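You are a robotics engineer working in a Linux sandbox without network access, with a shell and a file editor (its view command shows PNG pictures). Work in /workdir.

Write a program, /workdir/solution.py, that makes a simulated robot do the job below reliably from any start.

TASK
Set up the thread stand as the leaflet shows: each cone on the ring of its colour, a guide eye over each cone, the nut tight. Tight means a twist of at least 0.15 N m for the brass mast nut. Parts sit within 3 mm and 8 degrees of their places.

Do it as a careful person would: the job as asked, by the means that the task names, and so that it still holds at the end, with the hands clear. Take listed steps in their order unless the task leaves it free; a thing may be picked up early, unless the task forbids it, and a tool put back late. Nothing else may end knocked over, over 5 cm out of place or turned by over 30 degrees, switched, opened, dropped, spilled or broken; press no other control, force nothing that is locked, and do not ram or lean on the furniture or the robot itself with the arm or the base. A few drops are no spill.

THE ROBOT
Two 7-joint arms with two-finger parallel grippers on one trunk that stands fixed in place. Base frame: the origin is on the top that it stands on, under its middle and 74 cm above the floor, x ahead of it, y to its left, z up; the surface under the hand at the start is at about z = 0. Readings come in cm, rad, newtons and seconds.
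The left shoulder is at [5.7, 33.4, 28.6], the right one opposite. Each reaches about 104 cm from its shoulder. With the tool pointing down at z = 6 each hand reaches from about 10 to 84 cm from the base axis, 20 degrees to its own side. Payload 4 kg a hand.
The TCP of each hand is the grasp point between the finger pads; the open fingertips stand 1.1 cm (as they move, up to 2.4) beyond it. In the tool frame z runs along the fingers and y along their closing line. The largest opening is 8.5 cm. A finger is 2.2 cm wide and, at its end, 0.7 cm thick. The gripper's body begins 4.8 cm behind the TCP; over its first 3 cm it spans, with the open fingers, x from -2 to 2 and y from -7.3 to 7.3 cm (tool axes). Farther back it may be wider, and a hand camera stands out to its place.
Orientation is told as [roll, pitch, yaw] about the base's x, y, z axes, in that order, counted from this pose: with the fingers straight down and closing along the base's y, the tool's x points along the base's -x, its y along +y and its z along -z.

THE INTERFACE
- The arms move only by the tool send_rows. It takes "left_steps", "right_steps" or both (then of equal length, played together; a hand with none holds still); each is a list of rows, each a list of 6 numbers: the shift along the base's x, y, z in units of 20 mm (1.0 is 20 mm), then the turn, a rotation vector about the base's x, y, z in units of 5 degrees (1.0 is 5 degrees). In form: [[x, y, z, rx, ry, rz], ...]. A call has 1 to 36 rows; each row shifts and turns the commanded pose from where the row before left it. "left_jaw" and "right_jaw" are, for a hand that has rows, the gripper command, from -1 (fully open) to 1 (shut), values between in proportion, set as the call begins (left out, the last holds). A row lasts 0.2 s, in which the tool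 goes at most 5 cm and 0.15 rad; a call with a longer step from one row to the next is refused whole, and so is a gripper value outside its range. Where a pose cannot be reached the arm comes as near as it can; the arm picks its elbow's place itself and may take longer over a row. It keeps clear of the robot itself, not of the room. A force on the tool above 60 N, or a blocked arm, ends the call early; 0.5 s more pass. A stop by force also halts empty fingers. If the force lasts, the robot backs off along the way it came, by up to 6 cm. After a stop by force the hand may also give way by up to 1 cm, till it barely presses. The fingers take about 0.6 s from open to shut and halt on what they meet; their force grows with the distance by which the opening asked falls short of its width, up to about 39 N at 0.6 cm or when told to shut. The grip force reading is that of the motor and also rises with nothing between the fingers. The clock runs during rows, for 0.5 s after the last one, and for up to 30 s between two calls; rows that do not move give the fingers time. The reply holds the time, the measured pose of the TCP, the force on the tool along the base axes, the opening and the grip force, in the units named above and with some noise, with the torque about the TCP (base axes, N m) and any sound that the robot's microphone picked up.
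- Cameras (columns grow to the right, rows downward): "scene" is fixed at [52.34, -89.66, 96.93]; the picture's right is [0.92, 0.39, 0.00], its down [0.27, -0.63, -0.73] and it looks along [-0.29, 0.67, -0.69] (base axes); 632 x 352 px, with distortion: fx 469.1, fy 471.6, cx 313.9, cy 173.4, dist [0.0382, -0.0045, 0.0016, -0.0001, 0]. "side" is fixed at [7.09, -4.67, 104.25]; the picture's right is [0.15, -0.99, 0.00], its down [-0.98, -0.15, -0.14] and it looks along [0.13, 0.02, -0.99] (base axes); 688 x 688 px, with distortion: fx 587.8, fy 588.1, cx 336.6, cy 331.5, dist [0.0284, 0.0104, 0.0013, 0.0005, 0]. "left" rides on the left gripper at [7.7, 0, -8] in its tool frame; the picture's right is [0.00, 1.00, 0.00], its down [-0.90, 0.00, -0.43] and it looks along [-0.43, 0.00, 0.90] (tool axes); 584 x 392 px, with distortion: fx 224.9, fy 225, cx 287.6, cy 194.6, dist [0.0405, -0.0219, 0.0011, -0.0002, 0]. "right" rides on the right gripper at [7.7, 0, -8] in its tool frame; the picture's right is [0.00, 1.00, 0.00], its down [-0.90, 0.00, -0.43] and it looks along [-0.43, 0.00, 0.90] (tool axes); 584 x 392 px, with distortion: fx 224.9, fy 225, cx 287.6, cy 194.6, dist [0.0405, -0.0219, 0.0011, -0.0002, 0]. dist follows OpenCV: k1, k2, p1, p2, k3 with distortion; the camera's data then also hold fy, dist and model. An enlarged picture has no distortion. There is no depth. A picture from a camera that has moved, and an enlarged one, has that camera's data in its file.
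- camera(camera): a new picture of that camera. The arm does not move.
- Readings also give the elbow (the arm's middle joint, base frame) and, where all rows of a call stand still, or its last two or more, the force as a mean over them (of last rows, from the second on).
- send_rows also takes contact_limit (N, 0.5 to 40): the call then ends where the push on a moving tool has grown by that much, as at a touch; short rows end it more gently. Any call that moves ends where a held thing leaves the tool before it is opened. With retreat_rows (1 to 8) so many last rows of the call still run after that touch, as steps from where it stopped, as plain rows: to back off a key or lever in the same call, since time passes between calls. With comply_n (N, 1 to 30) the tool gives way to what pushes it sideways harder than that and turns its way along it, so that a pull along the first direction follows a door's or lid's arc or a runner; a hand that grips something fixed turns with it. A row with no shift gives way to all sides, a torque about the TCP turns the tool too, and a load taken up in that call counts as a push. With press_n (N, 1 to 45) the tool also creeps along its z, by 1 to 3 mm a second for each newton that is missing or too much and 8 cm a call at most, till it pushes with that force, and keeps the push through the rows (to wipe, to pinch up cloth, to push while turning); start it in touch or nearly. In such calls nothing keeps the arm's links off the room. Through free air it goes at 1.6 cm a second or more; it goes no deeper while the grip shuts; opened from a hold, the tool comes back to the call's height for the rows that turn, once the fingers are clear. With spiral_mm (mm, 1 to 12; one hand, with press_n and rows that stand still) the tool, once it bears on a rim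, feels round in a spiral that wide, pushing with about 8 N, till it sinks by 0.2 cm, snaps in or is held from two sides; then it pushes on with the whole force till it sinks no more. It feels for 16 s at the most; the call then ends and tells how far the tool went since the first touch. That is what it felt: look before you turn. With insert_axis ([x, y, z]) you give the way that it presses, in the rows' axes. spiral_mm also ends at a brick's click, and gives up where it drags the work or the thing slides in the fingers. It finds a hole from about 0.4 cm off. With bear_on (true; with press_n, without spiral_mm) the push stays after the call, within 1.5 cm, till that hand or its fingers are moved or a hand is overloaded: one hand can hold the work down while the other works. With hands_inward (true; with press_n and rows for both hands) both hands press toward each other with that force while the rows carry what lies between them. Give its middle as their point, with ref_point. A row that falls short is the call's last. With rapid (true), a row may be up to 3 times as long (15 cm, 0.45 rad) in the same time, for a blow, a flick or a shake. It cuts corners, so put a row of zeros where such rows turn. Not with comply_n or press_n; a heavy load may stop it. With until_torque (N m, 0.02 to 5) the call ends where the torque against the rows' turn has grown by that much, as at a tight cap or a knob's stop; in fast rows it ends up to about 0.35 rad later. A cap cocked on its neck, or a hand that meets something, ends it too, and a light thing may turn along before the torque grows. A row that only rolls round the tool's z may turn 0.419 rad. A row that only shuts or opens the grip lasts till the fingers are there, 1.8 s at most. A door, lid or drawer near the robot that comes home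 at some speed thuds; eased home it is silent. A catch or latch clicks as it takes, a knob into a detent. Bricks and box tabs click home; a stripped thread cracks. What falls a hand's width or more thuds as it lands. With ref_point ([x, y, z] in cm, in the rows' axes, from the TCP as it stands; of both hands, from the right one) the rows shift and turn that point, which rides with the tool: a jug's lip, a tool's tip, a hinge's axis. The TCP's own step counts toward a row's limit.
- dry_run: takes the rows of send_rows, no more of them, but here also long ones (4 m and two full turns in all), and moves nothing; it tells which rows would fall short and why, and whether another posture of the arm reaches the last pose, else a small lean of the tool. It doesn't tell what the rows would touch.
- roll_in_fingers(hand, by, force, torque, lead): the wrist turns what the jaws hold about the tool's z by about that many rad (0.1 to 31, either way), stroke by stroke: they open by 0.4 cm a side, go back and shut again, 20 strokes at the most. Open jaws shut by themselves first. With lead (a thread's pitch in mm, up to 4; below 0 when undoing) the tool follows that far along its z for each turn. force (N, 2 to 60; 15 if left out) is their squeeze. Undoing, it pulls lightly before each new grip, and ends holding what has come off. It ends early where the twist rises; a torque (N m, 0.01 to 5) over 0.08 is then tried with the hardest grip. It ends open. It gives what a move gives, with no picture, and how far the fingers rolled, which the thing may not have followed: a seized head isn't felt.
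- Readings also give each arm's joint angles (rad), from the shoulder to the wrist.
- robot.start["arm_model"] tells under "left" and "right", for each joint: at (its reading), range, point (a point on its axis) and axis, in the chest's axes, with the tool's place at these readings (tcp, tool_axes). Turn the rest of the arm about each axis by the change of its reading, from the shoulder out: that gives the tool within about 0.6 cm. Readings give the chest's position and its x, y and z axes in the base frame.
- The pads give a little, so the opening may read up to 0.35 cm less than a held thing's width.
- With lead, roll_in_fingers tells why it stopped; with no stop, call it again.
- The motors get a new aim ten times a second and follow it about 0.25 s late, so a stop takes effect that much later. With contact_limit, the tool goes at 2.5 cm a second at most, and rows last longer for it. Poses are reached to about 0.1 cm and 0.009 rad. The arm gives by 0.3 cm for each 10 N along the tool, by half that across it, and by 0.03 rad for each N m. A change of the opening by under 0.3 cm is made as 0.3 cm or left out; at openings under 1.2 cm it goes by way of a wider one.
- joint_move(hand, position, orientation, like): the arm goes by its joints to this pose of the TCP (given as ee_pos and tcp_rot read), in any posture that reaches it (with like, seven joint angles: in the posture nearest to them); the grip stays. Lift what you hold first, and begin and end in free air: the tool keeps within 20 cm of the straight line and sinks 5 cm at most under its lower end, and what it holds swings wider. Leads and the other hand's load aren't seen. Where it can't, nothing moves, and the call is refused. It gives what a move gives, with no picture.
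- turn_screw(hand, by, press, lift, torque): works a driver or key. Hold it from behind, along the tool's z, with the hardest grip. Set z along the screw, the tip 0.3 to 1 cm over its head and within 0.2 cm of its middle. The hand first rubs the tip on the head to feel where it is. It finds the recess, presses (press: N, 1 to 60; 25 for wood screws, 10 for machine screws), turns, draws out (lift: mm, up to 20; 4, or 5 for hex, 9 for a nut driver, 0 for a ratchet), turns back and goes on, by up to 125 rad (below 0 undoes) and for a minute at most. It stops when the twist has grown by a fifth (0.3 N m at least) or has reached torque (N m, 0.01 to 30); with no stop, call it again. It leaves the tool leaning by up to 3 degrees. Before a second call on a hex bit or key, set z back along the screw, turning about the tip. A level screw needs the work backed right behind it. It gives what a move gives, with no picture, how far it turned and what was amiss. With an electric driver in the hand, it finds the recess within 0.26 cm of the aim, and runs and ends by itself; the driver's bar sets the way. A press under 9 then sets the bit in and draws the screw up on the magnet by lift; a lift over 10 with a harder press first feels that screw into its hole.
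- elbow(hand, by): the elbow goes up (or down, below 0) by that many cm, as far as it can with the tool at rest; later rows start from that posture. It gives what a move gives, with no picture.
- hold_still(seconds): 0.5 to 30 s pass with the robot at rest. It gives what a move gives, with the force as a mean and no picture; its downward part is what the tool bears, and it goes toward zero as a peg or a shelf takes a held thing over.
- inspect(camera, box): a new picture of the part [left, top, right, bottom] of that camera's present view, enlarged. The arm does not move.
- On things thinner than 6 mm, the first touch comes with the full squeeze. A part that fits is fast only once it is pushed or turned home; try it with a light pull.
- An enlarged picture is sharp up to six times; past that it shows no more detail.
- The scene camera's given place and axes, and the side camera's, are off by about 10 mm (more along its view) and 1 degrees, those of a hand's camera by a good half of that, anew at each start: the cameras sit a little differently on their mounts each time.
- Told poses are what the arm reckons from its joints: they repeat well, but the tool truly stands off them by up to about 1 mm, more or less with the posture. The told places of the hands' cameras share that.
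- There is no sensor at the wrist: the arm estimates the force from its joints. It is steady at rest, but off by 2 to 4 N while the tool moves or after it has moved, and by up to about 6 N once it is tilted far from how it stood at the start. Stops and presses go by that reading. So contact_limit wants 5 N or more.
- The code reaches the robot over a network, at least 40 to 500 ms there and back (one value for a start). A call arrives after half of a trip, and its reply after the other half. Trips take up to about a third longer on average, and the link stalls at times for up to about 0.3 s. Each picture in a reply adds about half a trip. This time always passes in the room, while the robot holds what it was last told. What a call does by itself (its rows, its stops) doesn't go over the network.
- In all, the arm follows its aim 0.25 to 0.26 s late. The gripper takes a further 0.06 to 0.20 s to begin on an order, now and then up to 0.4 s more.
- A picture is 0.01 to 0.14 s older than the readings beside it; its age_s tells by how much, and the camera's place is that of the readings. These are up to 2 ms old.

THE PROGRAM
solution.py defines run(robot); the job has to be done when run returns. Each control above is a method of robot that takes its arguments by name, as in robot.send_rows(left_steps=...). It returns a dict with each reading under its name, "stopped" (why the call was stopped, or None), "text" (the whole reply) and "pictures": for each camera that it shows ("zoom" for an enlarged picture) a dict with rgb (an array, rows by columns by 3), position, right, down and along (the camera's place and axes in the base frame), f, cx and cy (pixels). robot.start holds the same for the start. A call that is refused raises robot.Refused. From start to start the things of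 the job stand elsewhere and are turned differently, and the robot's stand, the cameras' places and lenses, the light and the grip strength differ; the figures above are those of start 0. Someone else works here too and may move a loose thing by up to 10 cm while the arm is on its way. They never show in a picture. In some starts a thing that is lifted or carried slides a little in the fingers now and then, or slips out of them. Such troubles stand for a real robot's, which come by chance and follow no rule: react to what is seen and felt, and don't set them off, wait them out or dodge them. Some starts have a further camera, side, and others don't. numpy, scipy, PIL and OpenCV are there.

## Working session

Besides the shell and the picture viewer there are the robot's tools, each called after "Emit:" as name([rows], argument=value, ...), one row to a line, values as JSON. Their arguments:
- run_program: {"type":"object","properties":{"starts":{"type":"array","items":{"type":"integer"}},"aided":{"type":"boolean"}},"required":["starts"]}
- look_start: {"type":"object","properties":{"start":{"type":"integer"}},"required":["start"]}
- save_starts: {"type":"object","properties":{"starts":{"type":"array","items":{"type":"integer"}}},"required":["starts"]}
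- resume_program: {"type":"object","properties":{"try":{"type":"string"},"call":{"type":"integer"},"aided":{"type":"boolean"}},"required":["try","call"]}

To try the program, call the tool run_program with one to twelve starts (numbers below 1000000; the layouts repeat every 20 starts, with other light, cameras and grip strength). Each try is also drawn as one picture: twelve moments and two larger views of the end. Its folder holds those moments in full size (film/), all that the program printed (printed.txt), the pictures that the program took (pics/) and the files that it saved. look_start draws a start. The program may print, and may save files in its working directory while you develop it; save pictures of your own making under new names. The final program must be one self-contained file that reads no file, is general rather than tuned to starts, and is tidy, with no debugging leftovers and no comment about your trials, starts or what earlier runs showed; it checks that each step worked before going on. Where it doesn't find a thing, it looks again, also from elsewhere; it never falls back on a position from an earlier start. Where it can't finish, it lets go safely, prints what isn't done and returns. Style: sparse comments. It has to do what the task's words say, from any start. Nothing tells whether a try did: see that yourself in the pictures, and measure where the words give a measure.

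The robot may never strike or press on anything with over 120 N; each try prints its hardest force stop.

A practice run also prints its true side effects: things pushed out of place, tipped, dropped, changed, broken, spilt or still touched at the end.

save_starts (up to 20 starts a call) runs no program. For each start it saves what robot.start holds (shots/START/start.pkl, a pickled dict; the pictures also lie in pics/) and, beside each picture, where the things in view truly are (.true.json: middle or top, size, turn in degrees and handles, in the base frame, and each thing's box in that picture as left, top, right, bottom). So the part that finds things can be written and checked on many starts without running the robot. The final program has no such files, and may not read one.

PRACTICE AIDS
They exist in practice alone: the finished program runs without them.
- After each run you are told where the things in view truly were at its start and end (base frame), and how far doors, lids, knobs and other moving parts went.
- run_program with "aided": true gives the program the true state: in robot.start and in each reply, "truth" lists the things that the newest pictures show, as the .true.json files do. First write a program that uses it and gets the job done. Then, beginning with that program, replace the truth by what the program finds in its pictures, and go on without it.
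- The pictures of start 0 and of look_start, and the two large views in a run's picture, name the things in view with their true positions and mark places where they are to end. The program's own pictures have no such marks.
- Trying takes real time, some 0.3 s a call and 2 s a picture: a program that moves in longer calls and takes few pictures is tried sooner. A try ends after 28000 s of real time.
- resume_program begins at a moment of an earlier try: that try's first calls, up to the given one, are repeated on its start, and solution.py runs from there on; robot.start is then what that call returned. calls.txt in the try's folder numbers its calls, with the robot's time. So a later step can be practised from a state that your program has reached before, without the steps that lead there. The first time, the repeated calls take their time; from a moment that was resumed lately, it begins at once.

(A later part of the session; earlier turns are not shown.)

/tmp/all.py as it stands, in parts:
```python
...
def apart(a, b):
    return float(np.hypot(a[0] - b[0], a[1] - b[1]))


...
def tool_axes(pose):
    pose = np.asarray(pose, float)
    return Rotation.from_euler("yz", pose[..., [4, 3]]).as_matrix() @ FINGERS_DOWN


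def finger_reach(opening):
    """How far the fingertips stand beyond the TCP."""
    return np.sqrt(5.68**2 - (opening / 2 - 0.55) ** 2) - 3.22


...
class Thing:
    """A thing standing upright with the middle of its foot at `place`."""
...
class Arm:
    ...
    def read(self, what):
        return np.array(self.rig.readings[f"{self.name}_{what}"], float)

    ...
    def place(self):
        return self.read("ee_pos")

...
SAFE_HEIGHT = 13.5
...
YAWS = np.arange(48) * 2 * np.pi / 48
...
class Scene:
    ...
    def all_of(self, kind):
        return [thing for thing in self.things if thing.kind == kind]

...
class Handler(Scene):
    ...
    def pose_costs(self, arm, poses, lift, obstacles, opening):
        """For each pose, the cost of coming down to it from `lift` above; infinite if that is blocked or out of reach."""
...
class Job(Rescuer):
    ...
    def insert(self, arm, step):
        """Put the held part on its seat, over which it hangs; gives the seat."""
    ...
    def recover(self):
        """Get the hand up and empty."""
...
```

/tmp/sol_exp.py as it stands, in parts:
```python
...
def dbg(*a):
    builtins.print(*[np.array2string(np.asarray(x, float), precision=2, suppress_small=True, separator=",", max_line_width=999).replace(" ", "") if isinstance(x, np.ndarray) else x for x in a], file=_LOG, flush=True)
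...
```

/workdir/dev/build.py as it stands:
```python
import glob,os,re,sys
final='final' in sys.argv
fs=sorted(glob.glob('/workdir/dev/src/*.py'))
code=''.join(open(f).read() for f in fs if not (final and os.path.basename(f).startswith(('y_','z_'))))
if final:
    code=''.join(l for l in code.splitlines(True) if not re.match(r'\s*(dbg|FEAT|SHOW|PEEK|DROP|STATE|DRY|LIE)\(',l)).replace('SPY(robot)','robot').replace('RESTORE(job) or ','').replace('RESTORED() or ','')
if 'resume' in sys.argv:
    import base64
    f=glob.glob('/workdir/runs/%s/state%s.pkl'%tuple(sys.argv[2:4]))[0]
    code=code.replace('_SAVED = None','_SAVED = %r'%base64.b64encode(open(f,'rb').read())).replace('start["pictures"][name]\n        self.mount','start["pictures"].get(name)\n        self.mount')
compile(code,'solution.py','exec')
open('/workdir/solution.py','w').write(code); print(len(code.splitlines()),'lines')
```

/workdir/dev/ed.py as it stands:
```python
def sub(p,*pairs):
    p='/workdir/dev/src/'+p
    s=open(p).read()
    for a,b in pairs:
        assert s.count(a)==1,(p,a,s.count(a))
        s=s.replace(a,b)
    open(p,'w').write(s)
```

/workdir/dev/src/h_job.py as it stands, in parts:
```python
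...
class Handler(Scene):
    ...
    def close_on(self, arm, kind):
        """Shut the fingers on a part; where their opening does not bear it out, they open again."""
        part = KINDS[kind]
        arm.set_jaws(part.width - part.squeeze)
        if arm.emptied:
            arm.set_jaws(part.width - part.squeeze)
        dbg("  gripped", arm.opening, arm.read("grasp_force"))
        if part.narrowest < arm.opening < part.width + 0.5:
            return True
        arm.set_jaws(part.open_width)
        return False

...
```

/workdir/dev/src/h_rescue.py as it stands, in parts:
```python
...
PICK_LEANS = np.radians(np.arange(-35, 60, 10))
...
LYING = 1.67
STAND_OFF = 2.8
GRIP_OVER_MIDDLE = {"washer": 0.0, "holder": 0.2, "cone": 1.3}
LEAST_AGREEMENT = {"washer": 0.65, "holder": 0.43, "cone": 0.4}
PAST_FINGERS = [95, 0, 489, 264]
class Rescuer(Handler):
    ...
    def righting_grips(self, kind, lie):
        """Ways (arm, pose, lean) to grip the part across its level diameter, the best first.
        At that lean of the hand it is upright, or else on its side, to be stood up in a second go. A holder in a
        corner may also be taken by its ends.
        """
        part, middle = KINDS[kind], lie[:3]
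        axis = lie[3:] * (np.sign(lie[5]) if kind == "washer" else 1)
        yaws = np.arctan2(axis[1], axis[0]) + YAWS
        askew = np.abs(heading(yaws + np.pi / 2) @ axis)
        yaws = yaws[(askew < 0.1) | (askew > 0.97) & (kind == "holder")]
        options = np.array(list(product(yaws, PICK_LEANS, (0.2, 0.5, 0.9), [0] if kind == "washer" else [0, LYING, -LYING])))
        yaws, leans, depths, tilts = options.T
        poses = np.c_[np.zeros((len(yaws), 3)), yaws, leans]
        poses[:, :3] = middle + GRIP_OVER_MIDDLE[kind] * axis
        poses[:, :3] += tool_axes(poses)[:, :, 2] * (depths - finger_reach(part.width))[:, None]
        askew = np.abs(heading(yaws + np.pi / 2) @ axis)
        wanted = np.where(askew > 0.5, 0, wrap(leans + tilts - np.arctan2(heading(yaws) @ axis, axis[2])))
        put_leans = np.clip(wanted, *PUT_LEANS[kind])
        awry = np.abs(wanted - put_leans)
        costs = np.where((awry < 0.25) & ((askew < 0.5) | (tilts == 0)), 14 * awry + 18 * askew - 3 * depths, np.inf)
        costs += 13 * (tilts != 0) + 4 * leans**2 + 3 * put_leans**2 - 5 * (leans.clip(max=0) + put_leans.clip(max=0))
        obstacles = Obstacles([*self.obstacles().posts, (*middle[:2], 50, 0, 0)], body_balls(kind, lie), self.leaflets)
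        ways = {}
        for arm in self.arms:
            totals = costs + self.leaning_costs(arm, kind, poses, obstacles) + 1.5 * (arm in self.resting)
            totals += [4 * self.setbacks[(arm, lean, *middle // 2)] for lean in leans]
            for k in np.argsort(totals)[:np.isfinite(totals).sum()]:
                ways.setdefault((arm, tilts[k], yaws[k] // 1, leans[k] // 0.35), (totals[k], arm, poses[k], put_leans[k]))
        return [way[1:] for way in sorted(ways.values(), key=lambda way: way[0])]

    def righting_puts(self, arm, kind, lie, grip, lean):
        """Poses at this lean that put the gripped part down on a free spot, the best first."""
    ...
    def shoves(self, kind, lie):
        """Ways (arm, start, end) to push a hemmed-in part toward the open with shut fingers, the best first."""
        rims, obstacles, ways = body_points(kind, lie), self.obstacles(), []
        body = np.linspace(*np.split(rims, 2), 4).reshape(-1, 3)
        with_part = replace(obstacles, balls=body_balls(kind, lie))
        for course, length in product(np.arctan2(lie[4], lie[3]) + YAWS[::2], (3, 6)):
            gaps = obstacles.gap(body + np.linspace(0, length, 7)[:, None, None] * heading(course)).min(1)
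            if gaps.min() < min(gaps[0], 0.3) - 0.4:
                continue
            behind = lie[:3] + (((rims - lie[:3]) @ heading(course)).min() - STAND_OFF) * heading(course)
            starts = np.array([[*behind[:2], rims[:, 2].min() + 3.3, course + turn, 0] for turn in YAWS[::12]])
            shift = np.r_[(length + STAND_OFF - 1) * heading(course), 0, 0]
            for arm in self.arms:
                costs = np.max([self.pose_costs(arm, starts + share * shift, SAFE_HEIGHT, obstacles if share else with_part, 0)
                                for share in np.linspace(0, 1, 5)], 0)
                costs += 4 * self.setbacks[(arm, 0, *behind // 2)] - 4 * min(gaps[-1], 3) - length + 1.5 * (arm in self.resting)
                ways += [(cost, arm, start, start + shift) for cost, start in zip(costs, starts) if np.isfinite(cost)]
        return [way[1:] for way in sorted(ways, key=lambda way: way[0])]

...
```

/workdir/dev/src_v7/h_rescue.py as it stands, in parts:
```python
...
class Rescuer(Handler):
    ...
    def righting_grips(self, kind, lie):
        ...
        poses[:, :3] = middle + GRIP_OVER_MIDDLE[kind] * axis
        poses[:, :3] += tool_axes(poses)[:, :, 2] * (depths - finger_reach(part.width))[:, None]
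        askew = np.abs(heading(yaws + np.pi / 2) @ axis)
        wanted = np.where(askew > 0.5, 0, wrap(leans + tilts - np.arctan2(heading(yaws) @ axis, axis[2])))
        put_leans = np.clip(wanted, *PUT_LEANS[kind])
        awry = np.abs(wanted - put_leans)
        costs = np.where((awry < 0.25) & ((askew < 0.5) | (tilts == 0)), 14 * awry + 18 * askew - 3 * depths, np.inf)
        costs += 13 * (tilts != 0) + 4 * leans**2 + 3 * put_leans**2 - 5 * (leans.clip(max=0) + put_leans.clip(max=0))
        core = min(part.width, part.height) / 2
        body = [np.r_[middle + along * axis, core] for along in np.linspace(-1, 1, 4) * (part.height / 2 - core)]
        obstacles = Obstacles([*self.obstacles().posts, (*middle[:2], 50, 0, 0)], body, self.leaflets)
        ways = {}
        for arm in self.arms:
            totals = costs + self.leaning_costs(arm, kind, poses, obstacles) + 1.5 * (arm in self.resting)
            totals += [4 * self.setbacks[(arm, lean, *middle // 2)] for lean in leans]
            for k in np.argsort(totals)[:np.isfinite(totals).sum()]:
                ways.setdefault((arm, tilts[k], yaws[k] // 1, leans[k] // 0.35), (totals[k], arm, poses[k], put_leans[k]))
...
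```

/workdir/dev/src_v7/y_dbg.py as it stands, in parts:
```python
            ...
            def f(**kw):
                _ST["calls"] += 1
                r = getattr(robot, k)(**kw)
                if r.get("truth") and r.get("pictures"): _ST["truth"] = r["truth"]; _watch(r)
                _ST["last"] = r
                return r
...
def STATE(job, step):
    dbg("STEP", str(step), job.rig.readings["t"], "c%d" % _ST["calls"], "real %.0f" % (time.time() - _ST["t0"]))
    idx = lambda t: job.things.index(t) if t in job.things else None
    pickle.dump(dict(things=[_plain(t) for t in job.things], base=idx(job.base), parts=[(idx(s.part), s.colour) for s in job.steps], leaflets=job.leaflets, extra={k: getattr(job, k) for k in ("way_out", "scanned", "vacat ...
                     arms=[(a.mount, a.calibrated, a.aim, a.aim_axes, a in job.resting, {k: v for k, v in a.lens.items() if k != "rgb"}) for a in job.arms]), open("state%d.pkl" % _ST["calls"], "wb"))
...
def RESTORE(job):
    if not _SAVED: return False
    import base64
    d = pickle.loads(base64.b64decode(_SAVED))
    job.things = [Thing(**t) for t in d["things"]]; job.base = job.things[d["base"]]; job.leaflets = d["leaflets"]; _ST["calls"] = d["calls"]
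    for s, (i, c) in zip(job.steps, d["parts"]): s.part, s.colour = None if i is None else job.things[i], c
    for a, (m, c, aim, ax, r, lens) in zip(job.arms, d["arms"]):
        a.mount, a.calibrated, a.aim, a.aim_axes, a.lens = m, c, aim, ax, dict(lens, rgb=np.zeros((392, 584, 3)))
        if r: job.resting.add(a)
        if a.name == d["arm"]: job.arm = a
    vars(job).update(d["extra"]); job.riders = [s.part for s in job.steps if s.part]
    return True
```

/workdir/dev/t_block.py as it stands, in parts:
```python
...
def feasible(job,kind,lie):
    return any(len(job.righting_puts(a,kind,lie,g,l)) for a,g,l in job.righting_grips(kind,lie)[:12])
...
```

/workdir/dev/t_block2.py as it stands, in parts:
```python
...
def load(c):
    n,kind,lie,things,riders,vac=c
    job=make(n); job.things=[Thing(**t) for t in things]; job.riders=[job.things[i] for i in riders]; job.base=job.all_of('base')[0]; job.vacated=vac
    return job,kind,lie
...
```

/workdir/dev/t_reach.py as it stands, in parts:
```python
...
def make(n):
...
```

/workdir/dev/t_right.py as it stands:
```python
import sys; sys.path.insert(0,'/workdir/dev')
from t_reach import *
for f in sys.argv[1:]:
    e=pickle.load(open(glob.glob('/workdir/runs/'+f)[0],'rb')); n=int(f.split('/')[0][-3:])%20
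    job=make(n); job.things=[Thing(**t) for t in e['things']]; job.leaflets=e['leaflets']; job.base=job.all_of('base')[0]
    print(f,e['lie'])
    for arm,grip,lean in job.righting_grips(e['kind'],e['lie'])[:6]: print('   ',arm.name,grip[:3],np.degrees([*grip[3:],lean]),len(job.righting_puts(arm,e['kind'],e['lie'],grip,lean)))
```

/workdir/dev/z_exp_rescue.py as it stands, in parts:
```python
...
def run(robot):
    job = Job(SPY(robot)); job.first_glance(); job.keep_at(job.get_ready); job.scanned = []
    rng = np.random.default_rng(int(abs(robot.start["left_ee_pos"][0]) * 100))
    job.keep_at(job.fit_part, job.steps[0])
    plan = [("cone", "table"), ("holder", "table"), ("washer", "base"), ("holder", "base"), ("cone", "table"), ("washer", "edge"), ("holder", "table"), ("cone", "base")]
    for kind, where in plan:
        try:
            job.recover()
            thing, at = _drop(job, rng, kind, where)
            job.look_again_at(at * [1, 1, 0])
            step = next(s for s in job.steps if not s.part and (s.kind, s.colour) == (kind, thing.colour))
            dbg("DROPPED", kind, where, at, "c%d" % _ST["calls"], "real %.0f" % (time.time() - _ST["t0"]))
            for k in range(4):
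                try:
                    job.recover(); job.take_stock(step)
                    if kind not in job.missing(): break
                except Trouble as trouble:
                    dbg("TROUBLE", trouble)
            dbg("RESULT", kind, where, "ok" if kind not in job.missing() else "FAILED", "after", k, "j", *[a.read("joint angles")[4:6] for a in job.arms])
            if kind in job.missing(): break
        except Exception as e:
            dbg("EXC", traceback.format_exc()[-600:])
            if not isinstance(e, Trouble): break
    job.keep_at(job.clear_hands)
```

View /tmp/a.png

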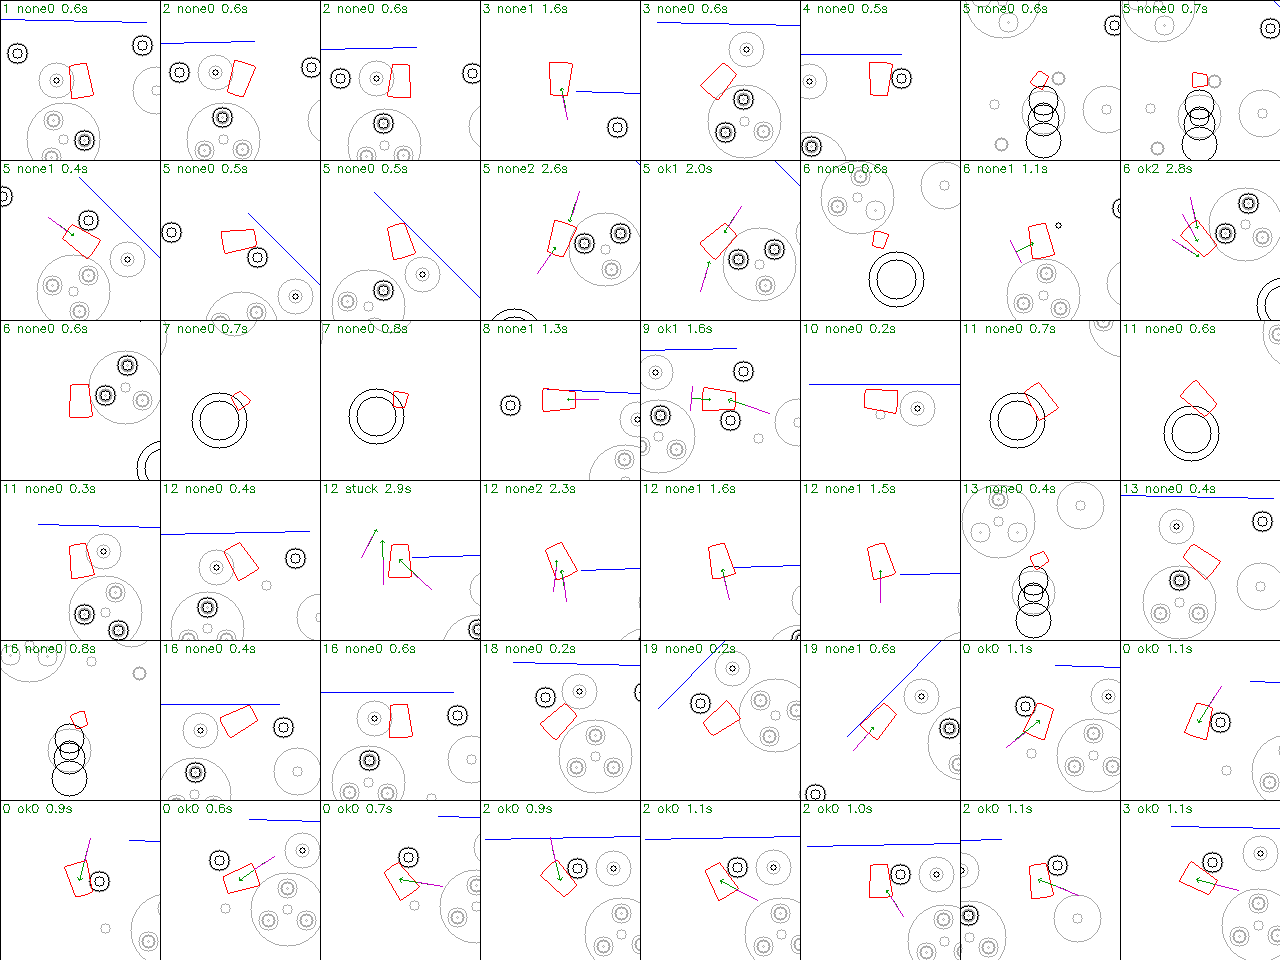

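```bash
cd /workdir/dev; python3 - <<'E'
from ed import sub
sub('h_rescue.py',("""            starts = np.array([[*behind[:2], rims[:, 2].min() + 3.3, course + turn, 0] for turn in YAWS[::12]])
""","""            starts = np.array([[*behind[:2], rims[:, 2].min() + 1.0, course + turn, lean]
                               for turn, lean in product(YAWS[::6], (0, -0.35, 0.35, 0.6))])
            starts[:, :3] -= finger_reach(0.6) * tool_axes(starts)[:, :, 2]
"""),
("""self.pose_costs(arm, starts + share * shift, SAFE_HEIGHT, obstacles if share else with_part, 0)""","""self.pose_costs(arm, starts + share * shift, SAFE_HEIGHT, obstacles if share else with_part, 0)"""),
("""- length + 1.5 * (arm in self.resting)""","""- length + 1.5 * (arm in self.resting)
                costs += 6 * np.abs(starts[:, 4])"""))
E
time OMP_NUM_THREADS=1 timeout 560 python3 t_block3.py
cat > t_block4.py <<'E'
import sys; sys.path.insert(0,'/workdir/dev')
from t_block2 import *
def test(c):
    job,kind,lie=load(c); r=[]
    for off in ((3.0,-1.0,-2.5) if kind=='cone' else ()):
        GRIP_OVER_MIDDLE[kind]=off
        if feasible(job,kind,lie): r.append(off)
    GRIP_OVER_MIDDLE['cone']=1.3
    return kind,tuple(r),bool(job.shoves(kind,lie))
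if __name__=='__main__': print(Counter(Pool().map(test,pickle.load(open('/tmp/blocked.pkl','rb')))))
E
time OMP_NUM_THREADS=1 timeout 400 python3 t_block4.py
```

```text
Counter({'coneok0': 45, 'conenone0': 11, 'holdernone0': 5, 'coneok1': 3, 'holderok0': 3, 'conenone1': 2, 'conestuck': 2, 'coneok2': 1})
Counter({('cone', (-1.0, -2.5), True): 20, ('cone', (-2.5,), True): 10, ('cone', (-1.0, -2.5), False): 7, ('cone', (3.0, -1.0, -2.5), True): 6, ('cone', (3.0,), True): 6, ('cone', (), True): 6, ('cone', (3.0, -2.5), True): 5, ('holder', (), False): 5, ('holder', (), True): 3, ('cone', (3.0,), False): 2, ('cone', (3.0, -1.0, -2.5), False): 2})
real	1m31.404s
user	2m44.227s
sys	0m0.563s

real	1m22.458s
user	2m38.387s
sys	0m1.058s
```

```bash
cd /workdir/dev; cp src_v7/h_rescue.py src_v7/d_tumbled.py src/; python3 - <<'E'
from ed import sub
sub('h_rescue.py',
("""GRIP_OVER_MIDDLE = {"washer": 0.0, "holder": 0.2, "cone": 1.3}
""","""GRIPS_OVER_MIDDLE = {"washer": [0.0], "holder": [0.2, -0.8, 1.0], "cone": [1.3, -1.0, 3.0, -2.5]}
"""),
("""        options = np.array(list(product(yaws, PICK_LEANS, (0.2, 0.5, 0.9), [0] if kind == "washer" else [0, LYING, -LYING])))
        yaws, leans, depths, tilts = options.T
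        poses = np.c_[np.zeros((len(yaws), 3)), yaws, leans]
        poses[:, :3] = middle + GRIP_OVER_MIDDLE[kind] * axis
""","""        tilts = [0] if kind == "washer" else [0, LYING, -LYING]
        options = product(yaws, PICK_LEANS, (0.2, 0.5, 0.9), tilts, GRIPS_OVER_MIDDLE[kind])
        yaws, leans, depths, tilts, alongs = np.array(list(options)).T
        poses = np.c_[middle + np.outer(alongs, axis), yaws, leans]
"""),
("""        core = min(part.width""","""        costs += 6 * (alongs != alongs[0]) + np.abs(alongs - alongs[0])
        core = min(part.width"""),
("""ways.setdefault((arm, tilts[k], yaws[k] // 1, leans[k] // 0.35), (totals[k], arm, poses[k], put_leans[k]))""",
 """sort = (arm, tilts[k], alongs[k], yaws[k] // 1, leans[k] // 0.35)
                ways.setdefault(sort, (totals[k], arm, poses[k], put_leans[k]))"""))
sub('h_job.py',("arm.opening < part.width + 0.5:","arm.opening < part.width * 1.12 + 0.3:"))
E
cat > t_block4.py <<'E'
import sys; sys.path.insert(0,'/workdir/dev')
from t_block2 import *
def test(c):
    job,kind,lie=load(c); t0=time.time(); w=job.righting_grips(kind,lie)[:12]; dt=time.time()-t0
    k=next((k for k,(a,g,l) in enumerate(w) if len(job.righting_puts(a,kind,lie,g,l))),None)
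    return kind,k,round(dt)
if __name__=='__main__': print(Counter(Pool().map(test,pickle.load(open('/tmp/blocked.pkl','rb')))))
E
time OMP_NUM_THREADS=1 timeout 400 python3 t_block4.py; grep -n "gripped" ../runs/02[1-6]*/dbg.txt | awk '{print $3}' | sort -n | awk '{b=int($1*5)/5; c[b]++} END {for (k in c) print k, c[k]}' | sort -n | tr '\n' ';'
```

```text
Counter({('cone', 0, 1): 31, ('cone', 0, 0): 14, ('cone', None, 0): 5, ('holder', None, 2): 4, ('cone', 1, 1): 3, ('cone', 2, 1): 3, ('holder', 0, 2): 3, ('cone', 2, 0): 3, ('cone', 1, 0): 2, ('cone', None, 1): 1, ('holder', 4, 2): 1, ('cone', 3, 1): 1, ('cone', 4, 1): 1})
0 53;1 7;1.2 15;2.2 3;2.4 28;2.6 14;3.4 115;3.6 22;4.4 21;4.6 78;4.8 140;5 24;5.6 1;
real	0m33.770s
user	0m58.813s
sys	0m2.535s
```

```bash
cd /workdir/dev; python3 - <<'E'
from ed import sub
sub('h_job.py',("arm.opening < part.width * 1.12 + 0.3:","arm.opening < part.width + 0.9:"))
s=open('z_exp_rescue.py').read()
a=s.index('    plan = ['); b=s.index('        try:\n            job.recover()\n            thing, at')
s=s[:a]+'''    plan = [("cone", -2.5), ("cone", 3.0), ("holder", -0.8), ("cone", -1.0), ("holder", 1.0), ("cone", 3.0), ("cone", -2.5)]
    for kind, along in plan:
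        where = "table"; usual = dict(GRIPS_OVER_MIDDLE); GRIPS_OVER_MIDDLE[kind] = [along]; dbg("ALONG", kind, along)
'''+s[b:]
open('src/z_exp.py','w').write(s)
E
python3 build.py
```

```text
2147 lines
```

Emit:
run_program(starts=[380,384,393], aided=true)

```text
start 380: the program ran to its end; ended at 728 s after 598 calls; force stops 0; side effects: none; picture: runs/028_start380/film.png
truly, at the start (base frame, cm): thread stand base middle [26.5, 0.2, 2.7], turned -90.0 degrees; felt washer middle [10.2, 9.8, 0.4], turned 77.0 degrees; cone holder middle [23.0, -13.9, 1.7], turned 24.0 degrees; felt washer middle [24.8, 34.6, 0.4], turned 28.0 degrees; cone holder middle [11.6, -7.1, 1.7], turned -178.0 degrees; felt washer middle [0.6, 21.9, 0.4], turned 103.0 degrees; cone holder middle [22.3, -36.5, 1.7], turned 140.0 degrees; blue thread cone middle [38.4, 25.8, 5.0], turned -104.0 degrees; red thread cone middle [41.5, -12.5, 5.0], turned 90.0 degrees; yellow thread cone middle [38.8, 17.2, 5.0], turned 83.0 degrees; stand mast middle [41.3, -3.5, 10.1], turned -91.0 degrees; thread guide middle [33.5, -22.5, 0.8], turned -91.0 degrees; brass mast nut middle [26.9, 15.7, 0.7], turned 12.0 degrees; leaflet middle [58.3, -11.4, 13.3], turned -91.0 degrees; green thread cone middle [43.0, -22.0, 5.0], turned 90.0 degrees; mast block middle [41.3, -3.5, 1.8], turned -91.0 degrees
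truly, at the end (base frame, cm): thread stand base middle [26.5, 0.2, 2.7], turned -90.0 degrees; felt washer middle [31.9, 0.3, 1.8], turned 16.0 degrees; cone holder middle [23.0, -13.9, 1.7], turned 24.0 degrees; felt washer middle [24.8, 34.6, 0.4], turned 28.0 degrees; cone holder middle [6.6, -11.3, 1.7], turned -100.0 degrees; felt washer middle [0.6, 21.9, 0.4], turned 103.0 degrees; cone holder middle [22.8, -39.2, 1.7], turned 135.0 degrees; blue thread cone middle [38.5, 26.0, 5.0], turned -98.0 degrees; red thread cone middle [20.6, -22.2, 5.0], turned 165.0 degrees; yellow thread cone middle [16.9, 16.5, 5.0], turned 60.0 degrees; stand mast middle [41.3, -3.5, 10.1], turned -91.0 degrees; thread guide middle [33.5, -22.5, 0.8], turned -91.0 degrees; brass mast nut middle [26.9, 15.7, 0.7], turned 12.0 degrees; chest section middle [22.8, -54.5, 1.2], turned -79.0 degrees; form plate middle [21.5, -67.5, 1.3], turned -84.0 degrees; hip section middle [32.7, -54.6, 1.2], turned -102.0 degrees

start 384: the program ran to its end; ended at 277 s after 229 calls; force stops 0; side effects: none; picture: runs/028_start384/film.png
truly, at the start (base frame, cm): thread stand base middle [25.6, -9.2, 2.7], turned -94.0 degrees; felt washer middle [36.4, 8.5, 0.4], turned 49.0 degrees; cone holder middle [25.9, -30.6, 1.7], turned -75.0 degrees; felt washer middle [27.8, 21.2, 0.4], turned 136.0 degrees; cone holder middle [30.1, -39.6, 1.7], turned -9.0 degrees; felt washer middle [13.4, 11.4, 0.4], turned -92.0 degrees; cone holder middle [19.5, -32.4, 1.7], turned -106.0 degrees; blue thread cone middle [48.6, 16.1, 5.0], turned -61.0 degrees; red thread cone middle [45.9, -22.9, 5.0], turned 124.0 degrees; yellow thread cone middle [36.9, 20.7, 5.0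], turned -3.0 degrees; stand mast middle [47.2, -9.1, 10.1], turned -106.0 degrees; thread guide middle [18.4, -47.9, 0.8], turned -87.0 degrees; brass mast nut middle [44.9, -1.8, 0.7], turned 104.0 degrees; green thread cone middle [48.0, -32.0, 5.0], turned 90.0 degrees; leaflet middle [63.6, -11.0, 13.3], turned -90.0 degrees; mast block middle [47.2, -9.1, 1.8], turned -106.0 degrees
truly, at the end (base frame, cm): thread stand base middle [25.6, -9.2, 2.7], turned -94.0 degrees; felt washer middle [30.9, -9.7, 1.8], turned 22.0 degrees; cone holder middle [25.9, -30.6, 1.7], turned -75.0 degrees; felt washer middle [27.8, 21.2, 0.4], turned 136.0 degrees; cone holder middle [30.1, -39.6, 1.7], turned -9.0 degrees; felt washer middle [13.4, 11.4, 0.4], turned -92.0 degrees; cone holder middle [19.5, -32.4, 1.7], turned -106.0 degrees; blue thread cone middle [35.7, 12.2, 2.4], turned 150.0 degrees; red thread cone middle [45.9, -22.9, 5.0], turned 124.0 degrees; yellow thread cone middle [31.0, 15.0, 5.0], turned -3.0 degrees; stand mast middle [47.2, -9.1, 10.1], turned -106.0 degrees; thread guide middle [18.4, -47.9, 0.8], turned -87.0 degrees; brass mast nut middle [44.9, -1.8, 0.7], turned 104.0 degrees; chest section middle [27.8, -64.5, 1.2], turned -79.0 degrees; hip section middle [37.7, -64.6, 1.2], turned -102.0 degrees

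start 393: the program ran to its end; ended at 390 s after 430 calls; force stops 0; side effects: none; picture: runs/028_start393/film.png
truly, at the start (base frame, cm): thread stand base middle [17.8, 8.8, 2.7], turned -90.0 degrees; felt washer middle [16.1, 34.2, 0.4], turned 67.0 degrees; cone holder middle [9.5, -15.6, 1.7], turned -77.0 degrees; felt washer middle [18.6, 24.8, 0.4], turned -169.0 degrees; cone holder middle [0.8, -14.3, 1.7], turned 96.0 degrees; felt washer middle [30.4, 28.3, 0.4], turned -45.0 degrees; cone holder middle [35.4, -27.0, 1.7], turned 170.0 degrees; blue thread cone middle [38.5, 19.5, 5.0], turned 88.0 degrees; red thread cone middle [37.4, -2.3, 5.0], turned 11.0 degrees; yellow thread cone middle [32.8, 38.7, 5.0], turned 154.0 degrees; stand mast middle [36.7, 9.5, 10.1], turned -115.0 degrees; thread guide middle [22.8, -10.8, 0.8], turned -55.0 degrees; brass mast nut middle [20.0, -28.4, 0.7], turned 160.0 degrees; green thread cone middle [38.0, -12.0, 5.0], turned 90.0 degrees; leaflet middle [53.7, 6.1, 13.3], turned -91.0 degrees; mast block middle [36.7, 9.5, 1.8], turned -115.0 degrees
truly, at the end (base frame, cm): thread stand base middle [17.8, 8.8, 2.7], turned -90.0 degrees; felt washer middle [16.1, 34.2, 0.4], turned 67.0 degrees; cone holder middle [9.5, -15.6, 1.7], turned -77.0 degrees; felt washer middle [18.6, 24.8, 0.4], turned -169.0 degrees; cone holder middle [0.8, -14.3, 1.7], turned 96.0 degrees; felt washer middle [23.2, 8.8, 1.8], turned -67.0 degrees; cone holder middle [35.4, -27.0, 1.7], turned 170.0 degrees; blue thread cone middle [31.2, 22.1, 5.0], turned 30.0 degrees; red thread cone middle [40.3, -1.5, 2.4], turned -157.0 degrees; yellow thread cone middle [32.8, 38.7, 5.0], turned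 154.0 degrees; stand mast middle [36.7, 9.5, 10.1], turned -115.0 degrees; thread guide middle [22.8, -10.8, 0.8], turned -55.0 degrees; brass mast nut middle [20.0, -28.4, 0.7], turned 160.0 degrees; belly section middle [26.1, -57.0, 1.2], turned -95.0 degrees; form plate middle [16.5, -57.5, 1.3], turned -84.0 degrees; shoulder section middle [35.5, -57.0, 1.2], turned -105.0 degrees
```

```bash
cd /workdir; for s in 380 384 393; do echo == $s; grep -E "ALONG|RESULT|TROUBLE|LIE|righting|gripped [0-9]|EXC|^DROP " runs/028_start$s/dbg.txt | cut -c1-150; done
```

```text
== 380
  gripped 4.92 2.9
ALONG cone -2.5
  gripped 4.8 34.
RESULT cone table ok after 0 j [0.34,1.72] [-0.15,1.24]
ALONG cone 3.0
  gripped 4.8 32.5
RESULT cone table ok after 0 j [0.34,1.72] [-0.16,1.24]
ALONG holder -0.8
  gripped 3.48 29.6
DROP holder [23.08,-34.83,17.32] [14.8, -25.6, 69.09]
EXC   ~~~~~^^^^^^^^^^^^^^^^^^^^^^^
ALONG cone -1.0
  gripped 4.64 35.7
  LIE yellow cone [39.94,10.86,2.49] tilt 95 az -114 score 0.74 views 3 #51 c245 true-err [0.14,0.06,0.09] tilt 95
  righting left [40.13,11.29,3.71] [65.83,-25.,70.01] 4
  gripped 5.24 35.6
TROUBLE the yellow cone had fallen
RESULT cone table ok after 1 j [-0.23,1.7] [0.,1.26]
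ALONG holder 1.0
  gripped 3.52 30.7
  LIE holder [13.88,7.81,1.81] tilt 177 az 77 score 0.79 views 3 #63 c339 true-err [0.08,0.11,0.11] tilt 180
  righting right [13.84,8.04,2.93] [286.64,-5.,65.89] 4
  gripped 3.64 33.1
TROUBLE the holder had fallen
  LIE holder [6.9,-11.54,1.82] tilt 97 az -157 score 0.76 views 3 #69 c382 true-err [0.1,-0.04,0.02] tilt 97
  righting left [5.44,-12.17,3.] [23.3,-25.,65.89] 7
  righting right [4.92,-12.39,2.52] [-156.7,55.,-34.38] 5
  gripped 3.48 30.3
TROUBLE the holder had fallen
RESULT holder table ok after 2 j [-0.23,1.7] [-0.38,1.34]
ALONG cone 3.0
  gripped 4.8 31.2
  LIE red cone [35.32,-11.48,2.62] tilt 93 az 129 score 0.73 views 3 #80 c477 true-err [0.12,-0.08,0.22] tilt 95
  righting right [33.12,-8.73,3.58] [308.76,-25.,68.42] 6
  gripped 4.52 36.2
TROUBLE the red cone had fallen
RESULT cone table ok after 1 j [-0.23,1.69] [-0.36,1.3]
ALONG cone -2.5
  gripped 4.64 35.
  LIE blue cone [26.77,24.97,2.49] tilt 95 az 55 score 0.71 views 3 #91 c560 true-err [0.07,-0.03,0.09] tilt 95
  righting left [25.75,23.52,3.74] [234.74,-35.,60.11] 6
  gripped 5.44 35.6
TROUBLE the blue cone had fallen
RESULT cone table ok after 1 j [0.08,1.21] [-0.06,1.65]
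== 384
  gripped 4.95 4.2
ALONG cone -2.5
EXC Traceback (most recent call last):
ALONG cone 3.0
  gripped 4.69 40.
  LIE blue cone [35.69,11.99,2.63] tilt 93 az 76 score 0.62 views 3 #41 c149 true-err [-0.01,-0.21,0.23] tilt 95
TROUBLE no arm gets to the fallen cone
  LIE blue cone [35.7,11.98,2.62] tilt 93 az 76 score 0.62 views 3 #45 c175 true-err [-0.,-0.22,0.22] tilt 95
TROUBLE no arm gets to the fallen cone
  LIE blue cone [35.69,11.98,2.64] tilt 93 az 76 score 0.63 views 3 #49 c201 true-err [-0.01,-0.22,0.24] tilt 95
TROUBLE no arm gets to the fallen cone
  LIE blue cone [35.68,11.96,2.64] tilt 93 az 76 score 0.62 views 3 #53 c227 true-err [-0.02,-0.24,0.24] tilt 95
TROUBLE no arm gets to the fallen cone
RESULT cone table FAILED after 3 j [0.05,0.9] [0.01,1.64]
== 393
  gripped 4.96 4.2
ALONG cone -2.5
  gripped 4.84 36.8
  LIE blue cone [30.6,23.08,2.5] tilt 95 az -66 score 0.69 views 3 #34 c121 true-err [-0.1,0.28,0.1] tilt 95
  righting left [29.82,24.88,3.84] [113.61,-25.,69.74] 0
  righting left [29.73,25.07,3.91] [113.61,-15.,74.48] 0
  righting right [29.82,24.88,3.84] [113.61,-25.,69.74] 0
  righting right [29.73,25.07,3.91] [113.61,-15.,74.48] 0
  righting left [29.65,25.26,3.95] [113.61,-5.,-5.95] 7
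  gripped 5.48 41.
TROUBLE the blue cone had fallen
  LIE blue cone [31.12,22.22,2.56] tilt 94 az -112 score 0.68 views 3 #44 c185 true-err [-0.08,0.02,0.16] tilt 95
  righting left [31.85,24.05,3.87] [68.1,-25.,69.22] 0
  righting left [31.93,24.24,3.95] [68.1,-15.,74.48] 0
  righting left [31.67,23.59,3.46] [-111.9,55.,-39.22] 4
  gripped 5.44 40.5
TROUBLE the blue cone had fallen
RESULT cone table ok after 2 j [0.01,1.2] [0.05,1.65]
ALONG cone 3.0
  gripped 4.48 36.1
  LIE red cone [40.24,-1.31,2.69] tilt 92 az -66 score 0.75 views 3 #55 c350 true-err [-0.06,0.19,0.29] tilt 95
TROUBLE no arm gets to the fallen cone
  LIE red cone [40.26,-1.37,2.59] tilt 94 az -65 score 0.74 views 3 #59 c376 true-err [-0.04,0.13,0.19] tilt 95
TROUBLE no arm gets to the fallen cone
  LIE red cone [40.25,-1.31,2.71] tilt 92 az -67 score 0.75 views 3 #63 c402 true-err [-0.05,0.19,0.31] tilt 95
TROUBLE no arm gets to the fallen cone
  LIE red cone [40.24,-1.3,2.69] tilt 92 az -66 score 0.75 views 3 #67 c428 true-err [-0.06,0.2,0.29] tilt 95
TROUBLE no arm gets to the fallen cone
RESULT cone table FAILED after 3 j [0.03,1.64] [0.11,1.2]
```

```bash
cd /workdir/dev; rm -f src/z_exp.py; ls src; python3 t_right.py 028_start384/lie041.pkl 028_start393/lie055.pkl 2>&1 | cut -c1-160; grep -A12 "^EXC" ../runs/028_start384/dbg.txt | cut -c1-160 | head -16; grep -A12 "^EXC" ../runs/028_start380/dbg.txt | cut -c1-160 | tail -4
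```

```text
a_head.py
b_view.py
c_parts.py
d_find.py
d_fit.py
d_tumbled.py
e_room.py
f_arm.py
g_scene.py
h_job.py
h_rescue.py
i_job.py
y_dbg.py
028_start384/lie041.pkl [35.69 11.99  2.63  0.24  0.97 -0.06]
    right [35.02  9.25  3.98] [256.18  15.    12.55] 9
    right [34.97  9.05  3.9 ] [256.18  25.    22.55] 8
    left [35.02  9.25  3.98] [256.18  15.    12.55] 8
    left [35.07  9.46  4.02] [76.18 -5.   -2.55] 9
    left [34.97  9.05  3.9 ] [256.18  25.    22.55] 9
    left [34.97  9.05  3.9 ] [ 76.18 -25.   -22.55] 7
028_start393/lie055.pkl [40.24 -1.31  2.69  0.41 -0.91 -0.04]
    left [39.36  0.68  4.  ] [113.93 -15.    74.48] 0
    left [39.88 -0.5   3.98] [113.93  -5.    74.48] 3
    right [39.36  0.68  4.  ] [113.93 -15.    74.48] 0
    right [39.88 -0.5   3.98] [113.93  -5.    74.48] 4
    left [39.19  1.07  4.03] [113.93   5.     1.55] 9
    left [39.8  -0.3   3.98] [113.93   5.     1.55] 8
EXC Traceback (most recent call last):
  File "solution.py", line 2132, in run
    thing, at = _drop(job, rng, kind, where)
                ~~~~~^^^^^^^^^^^^^^^^^^^^^^^
  File "solution.py", line 2110, in _drop
    arm = job.pick(thing, ways)
  File "solution.py", line 1390, in pick
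    self.lose(thing)
    ~~~~~~~~~^^^^^^^
  File "solution.py", line 1350, in lose
    raise Trouble(f"the {thing.kind} {how}")
<run_path>.Trouble: the cone is not where it was

    ~~~~~~~~~^^^^^^^^^^^^^^^^^^^^^^^^^^^^^^^^^^^^^
  File "solution.py", line 1350, in lose
    raise Trouble(f"the {thing.kind} {how}")
<run_path>.Trouble: the holder slipped out of the fingers
```

```bash
cd /workdir/dev; python3 build.py; grep -c "_drop" ../solution.py; cp -r src src_v8
```

```text
2094 lines
0
```

Emit:
run_program(starts=[369])

```text
start 369: the program ran to its end; ended at 660 s after 403 calls; force stops 0; side effects: none; picture: runs/029_start369/film.png
truly, at the start (base frame, cm): thread stand base middle [31.6, -5.9, 2.7], turned -94.0 degrees; felt washer middle [46.0, 13.8, 0.4], turned 62.0 degrees; cone holder middle [26.8, -22.5, 1.7], turned -58.0 degrees; felt washer middle [54.3, 25.6, 0.4], turned 5.0 degrees; cone holder middle [25.3, -33.5, 1.7], turned 71.0 degrees; felt washer middle [34.1, 13.1, 0.4], turned 57.0 degrees; cone holder middle [14.9, -17.0, 1.7], turned -131.0 degrees; blue thread cone middle [33.3, 22.9, 5.0], turned 25.0 degrees; red thread cone middle [47.1, -15.2, 5.0], turned 100.0 degrees; yellow thread cone middle [35.8, -23.9, 5.0], turned 71.0 degrees; stand mast middle [47.7, -5.1, 10.1], turned -95.0 degrees; thread guide middle [36.7, -40.9, 0.8], turned -95.0 degrees; brass mast nut middle [31.2, -30.8, 0.7], turned 91.0 degrees; leaflet middle [63.1, -4.1, 13.3], turned -90.0 degrees; mast block middle [47.7, -5.1, 1.8], turned -95.0 degrees; rib section middle [46.5, -59.5, 1.2], turned -86.0 degrees
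truly, at the end (base frame, cm): thread stand base middle [31.6, -5.9, 2.7], turned -94.0 degrees; felt washer middle [28.6, -10.5, 1.8], turned 13.0 degrees; cone holder middle [29.3, -1.1, 3.9], turned -47.0 degrees; felt washer middle [36.9, -6.3, 1.8], turned -36.0 degrees; cone holder middle [28.6, -10.4, 3.9], turned 75.0 degrees; felt washer middle [29.3, -1.1, 1.8], turned 37.0 degrees; cone holder middle [37.0, -6.3, 3.9], turned -105.0 degrees; blue thread cone middle [37.0, -6.3, 7.2], turned 4.0 degrees; red thread cone middle [29.3, -1.2, 7.2], turned 102.0 degrees; yellow thread cone middle [28.6, -10.4, 7.2], turned 67.0 degrees; stand mast middle [31.6, -5.9, 10.7], turned -92.0 degrees; thread guide middle [32.9, -6.1, 18.2], turned -95.0 degrees; brass mast nut middle [31.6, -5.9, 19.7], turned 113.0 degrees; chest section middle [27.8, -59.5, 1.2], turned -79.0 degrees; form plate middle [26.5, -72.5, 1.3], turned -84.0 degrees; hip section middle [37.7, -59.6, 1.2], turned -102.0 degrees
Trying again: the cone does not sit right in the fingers.
The thread stand is set up.
```

```bash
cd /workdir; grep -E "^STEP|TROUBLE" runs/029_start369/dbg.txt | cut -c1-100; tail -3 runs/027_start369/calls.txt; grep -B12 -A6 "does not sit right" runs/029_start369/dbg.txt | sed 's/miss \[[^]]*\] \[[^]]*\] //; s/ sag .* j \[[^]]*\]//' | cut -c1-180
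```

```text
STEP washer 65.3 c75 real 57
STEP washer 102.3 c98 real 83
STEP washer 132.4 c121 real 108
STEP holder 161.5 c144 real 131
STEP holder 190.3 c167 real 154
STEP holder 218.5 c190 real 181
STEP blue cone 246.4 c213 real 207
STEP red cone 276.8 c236 real 237
TROUBLE the cone does not sit right in the fingers
STEP red cone 306.9 c259 real 263
STEP yellow cone 334.3 c282 real 291
STEP mast 362.7 c305 real 318
STEP guide 393.7 c333 real 353
STEP nut 432.3 c359 real 385
STEP screw down 457.7 c380 real 407
STEP confirm nut 642.0 c387 real 855
STEP square up 642.0 c388 real 855
STEP square up 653.4 c398 real 873
478 458.5 s inspect
479 461.6 s dry_run
480 466.1 s send_rows
    move left [47.16,-15.26,13.65,2.23,0.] F [0.8,-1.2,0.3] o 6.4  
  fit cone red [47.13,-15.28,0.02] yaw 0.000 match 0.98 #83 c242
    move left [47.13,-15.28,8.15,2.23,0.] F [-0.4,-1.2,-0.2] o 6.4  
    move left [47.11,-15.28,8.13,2.23,-0.] F [-0.8,-1.3,-0.3] o 4.47  
  gripped 4.47 33.7
    move left [47.11,-15.28,12.65,2.23,-0.] F [0.,-1.7,-1.8] o 4.47  
  hold cone [0.06,0.05,0.07] [1.65,0.87,-0.] sq 4.80 match 0.90 #84 c246
    let down [4.5,7.5,10.5,13.5,15.5,15.5,15.5,15.5,15.5,14.5,11.5,8.5,7.1]
    move left [29.26,-1.17,15.17,2.16,-0.] F [0.5,-0.5,-0.7] o 4.37  
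  fit base  [31.62,-6.03,0.02] yaw -0.063 match 1.00 #85 c249
  hold cone [-0.24,-0.03,0.01] [-4.78,7.85,0.] sq 4.80 match 0.26 #86 c250
  hold cone [-0.09,-0.02,-0.34] [-2.88,-19.63,-0.03] sq 4.80 match 0.47 #87 c250
TROUBLE the cone does not sit right in the fingers
    move left [29.25,-1.17,21.57,2.16,-0.] F [0.6,-0.8,-0.6] o 4.37  
    let down [14.5,15.5,15.5,15.5,15.5,15.5,13.5,10.5,7.5,4.5]
    move left [47.19,-15.28,12.57,2.23,-0.] F [0.4,-0.3,1.2] o 4.37  
  hold cone [-0.18,0.01,0.06] [-4.33,-15.53,0.] sq 4.80 match 0.32 #88 c254
  hold cone [0.,0.01,-0.68] [-6.88,-2.78,-0.03] sq 4.80 match 0.88 #89 c254
    move left [47.19,-15.25,12.57,2.23,-0.] F [0.5,-0.5,0.9] o 4.37  
```

```bash
cd /workdir/dev; python3 - <<'E'
import pickle,numpy as np,os
d=pickle.load(open('/workdir/runs/029_start369/state236.pkl','rb'))
k=next(i for i,t in enumerate(d['things']) if t['kind']=='cone' and t['colour']=='red')
del d['things'][k]; f=lambda i:None if i is None else i-(i>k)
d['base']=f(d['base']); d['parts']=[(f(i),c) for i,c in d['parts']]
d['extra']['last_seen']=[np.array([41.,-20,0])]; d['extra']['lost_at']=np.array([41.,-20,0])
d['arms']=[(m,c,None,None,True,l) for m,c,a,x,r,l in d['arms']]
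pickle.dump(d,open('/workdir/runs/029_start369/state999.pkl','wb'))
from ed import sub
sub('y_dbg.py',("        if r: job.resting.add(a)\n","        if aim is None: a.aim, a.aim_axes = a.place, a.axes\n        if r: job.resting.add(a)\n"))
E
python3 build.py resume 029_start369 999
```

```text
2095 lines
```

Emit:
resume_program(try="027_start369", call=480)

```text
start 369: the program ran to its end; ended at 649 s after 252 calls; force stops 0; side effects: none; picture: runs/030_start369/film.png
truly, at the start (base frame, cm): thread stand base middle [31.6, -5.9, 2.7], turned -94.0 degrees; felt washer middle [46.0, 13.8, 0.4], turned 62.0 degrees; cone holder middle [26.8, -22.5, 1.7], turned -58.0 degrees; felt washer middle [54.3, 25.6, 0.4], turned 5.0 degrees; cone holder middle [25.3, -33.5, 1.7], turned 71.0 degrees; felt washer middle [34.1, 13.1, 0.4], turned 57.0 degrees; cone holder middle [14.9, -17.0, 1.7], turned -131.0 degrees; blue thread cone middle [33.3, 22.9, 5.0], turned 25.0 degrees; red thread cone middle [47.1, -15.2, 5.0], turned 100.0 degrees; yellow thread cone middle [35.8, -23.9, 5.0], turned 71.0 degrees; stand mast middle [47.7, -5.1, 10.1], turned -95.0 degrees; thread guide middle [36.7, -40.9, 0.8], turned -95.0 degrees; brass mast nut middle [31.2, -30.8, 0.7], turned 91.0 degrees; leaflet middle [63.1, -4.1, 13.3], turned -90.0 degrees; mast block middle [47.7, -5.1, 1.8], turned -95.0 degrees; rib section middle [46.5, -59.5, 1.2], turned -86.0 degrees
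truly, at the end (base frame, cm): thread stand base middle [31.6, -5.9, 2.7], turned -94.0 degrees; felt washer middle [28.6, -10.5, 1.8], turned 13.0 degrees; cone holder middle [29.2, -1.1, 3.9], turned -47.0 degrees; felt washer middle [37.0, -6.3, 1.8], turned -36.0 degrees; cone holder middle [28.6, -10.5, 3.9], turned 76.0 degrees; felt washer middle [29.2, -1.2, 1.8], turned 38.0 degrees; cone holder middle [37.0, -6.3, 3.9], turned -108.0 degrees; blue thread cone middle [37.1, -6.2, 7.2], turned 4.0 degrees; red thread cone middle [41.2, -23.5, 2.4], turned -169.0 degrees; yellow thread cone middle [35.5, -24.0, 5.0], turned 72.0 degrees; stand mast middle [47.7, -5.1, 10.1], turned -95.0 degrees; thread guide middle [36.7, -40.9, 0.8], turned -95.0 degrees; brass mast nut middle [31.2, -30.8, 0.7], turned 91.0 degrees; chest section middle [27.8, -59.5, 1.2], turned -79.0 degrees; form plate middle [26.5, -72.5, 1.3], turned -84.0 degrees; hip section middle [37.7, -59.6, 1.2], turned -102.0 degrees
Trying again: no arm gets to the fallen cone.
Trying again: no arm gets to the fallen cone.
Trying again: no arm gets to the fallen cone.
Trying again: no arm gets to the fallen cone.
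Trying again: no arm gets to the fallen cone.
Trying again: no arm gets to the fallen cone.
Trying again: no arm gets to the fallen cone.
Trying again: no arm gets to the fallen cone.
Trying again: no arm gets to the fallen cone.
Trying again: no arm gets to the fallen cone.
Giving up: too many attempts failed.
Not done: fitting the red cone, fitting the yellow cone, fitting the mast, fitting the guide, fitting the nut, tightening the nut, setting the guide's eyes over the cones.
```

```bash
cd /workdir/dev; grep -E "LIE|righting" ../runs/030_start369/dbg.txt | head -3; cat > t_369.py <<'E'
import sys; sys.path.insert(0,'/workdir/dev')
from t_reach import *
e=pickle.load(open(sorted(glob.glob('/workdir/runs/030_start369/lie*.pkl'))[0],'rb'))
job=make(9); things=[Thing(**t) for t in e['things']]; job.leaflets=e['leaflets']
print([(t.kind,t.colour,t.place.round(1).tolist()) for t in things if apart(t.place,e['lie'])<16], e['lie'])
for drop in ('','yellow','green'):
    job.things=[t for t in things if not drop or t.colour!=drop]; job.base=job.all_of('base')[0]
    print('without',drop)
    for arm,grip,lean in job.righting_grips(e['kind'],e['lie'])[:3]: print('   ',arm.name,grip[:3],np.degrees([*grip[3:],lean]),len(job.righting_puts(arm,e['kind'],e['lie'],grip,lean)))
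E
python3 t_369.py; ls ../runs/030_start369/*.jpg | head -8; grep -m1 "LIE" ../runs/030_start369/dbg.txt
```

```text
  LIE red cone [41.32,-23.47,2.66] tilt 93 az -77 score 0.75 views 3 #3 c261
  LIE red cone [41.34,-23.48,2.68] tilt 93 az -77 score 0.75 views 3 #6 c286
  LIE red cone [41.34,-23.48,2.68] tilt 93 az -77 score 0.74 views 3 #9 c311
[('cone', 'yellow', [35.9, -24.0, 0.0]), ('cone', 'green', [48.1, -27.1, 0.0]), ('nut', '', [31.3, -30.9, 0.0])] [ 41.32 -23.47   2.66   0.22  -0.97  -0.05]
without 
without yellow
    left [ 41.53 -24.42   3.81] [102.69  15.    12.09] 8
    right [ 41.53 -24.42   3.81] [102.69  15.    12.09] 9
    right [ 41.49 -24.22   3.73] [102.69  25.    22.09] 8
without green
    right [ 42.09 -26.91   3.65] [102.69 -25.    67.78] 5
    right [ 42.33 -27.95   3.64] [-77.31  55.   -37.78] 6
    right [ 42.05 -26.71   3.73] [102.69 -15.    74.48] 6
../runs/030_start369/fit001a.jpg
../runs/030_start369/fit002a.jpg
../runs/030_start369/fit003a.jpg
../runs/030_start369/fit004a.jpg
../runs/030_start369/fit005a.jpg
../runs/030_start369/fit006a.jpg
../runs/030_start369/fit007a.jpg
../runs/030_start369/fit008a.jpg
  LIE red cone [41.32,-23.47,2.66] tilt 93 az -77 score 0.75 views 3 #3 c261
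```

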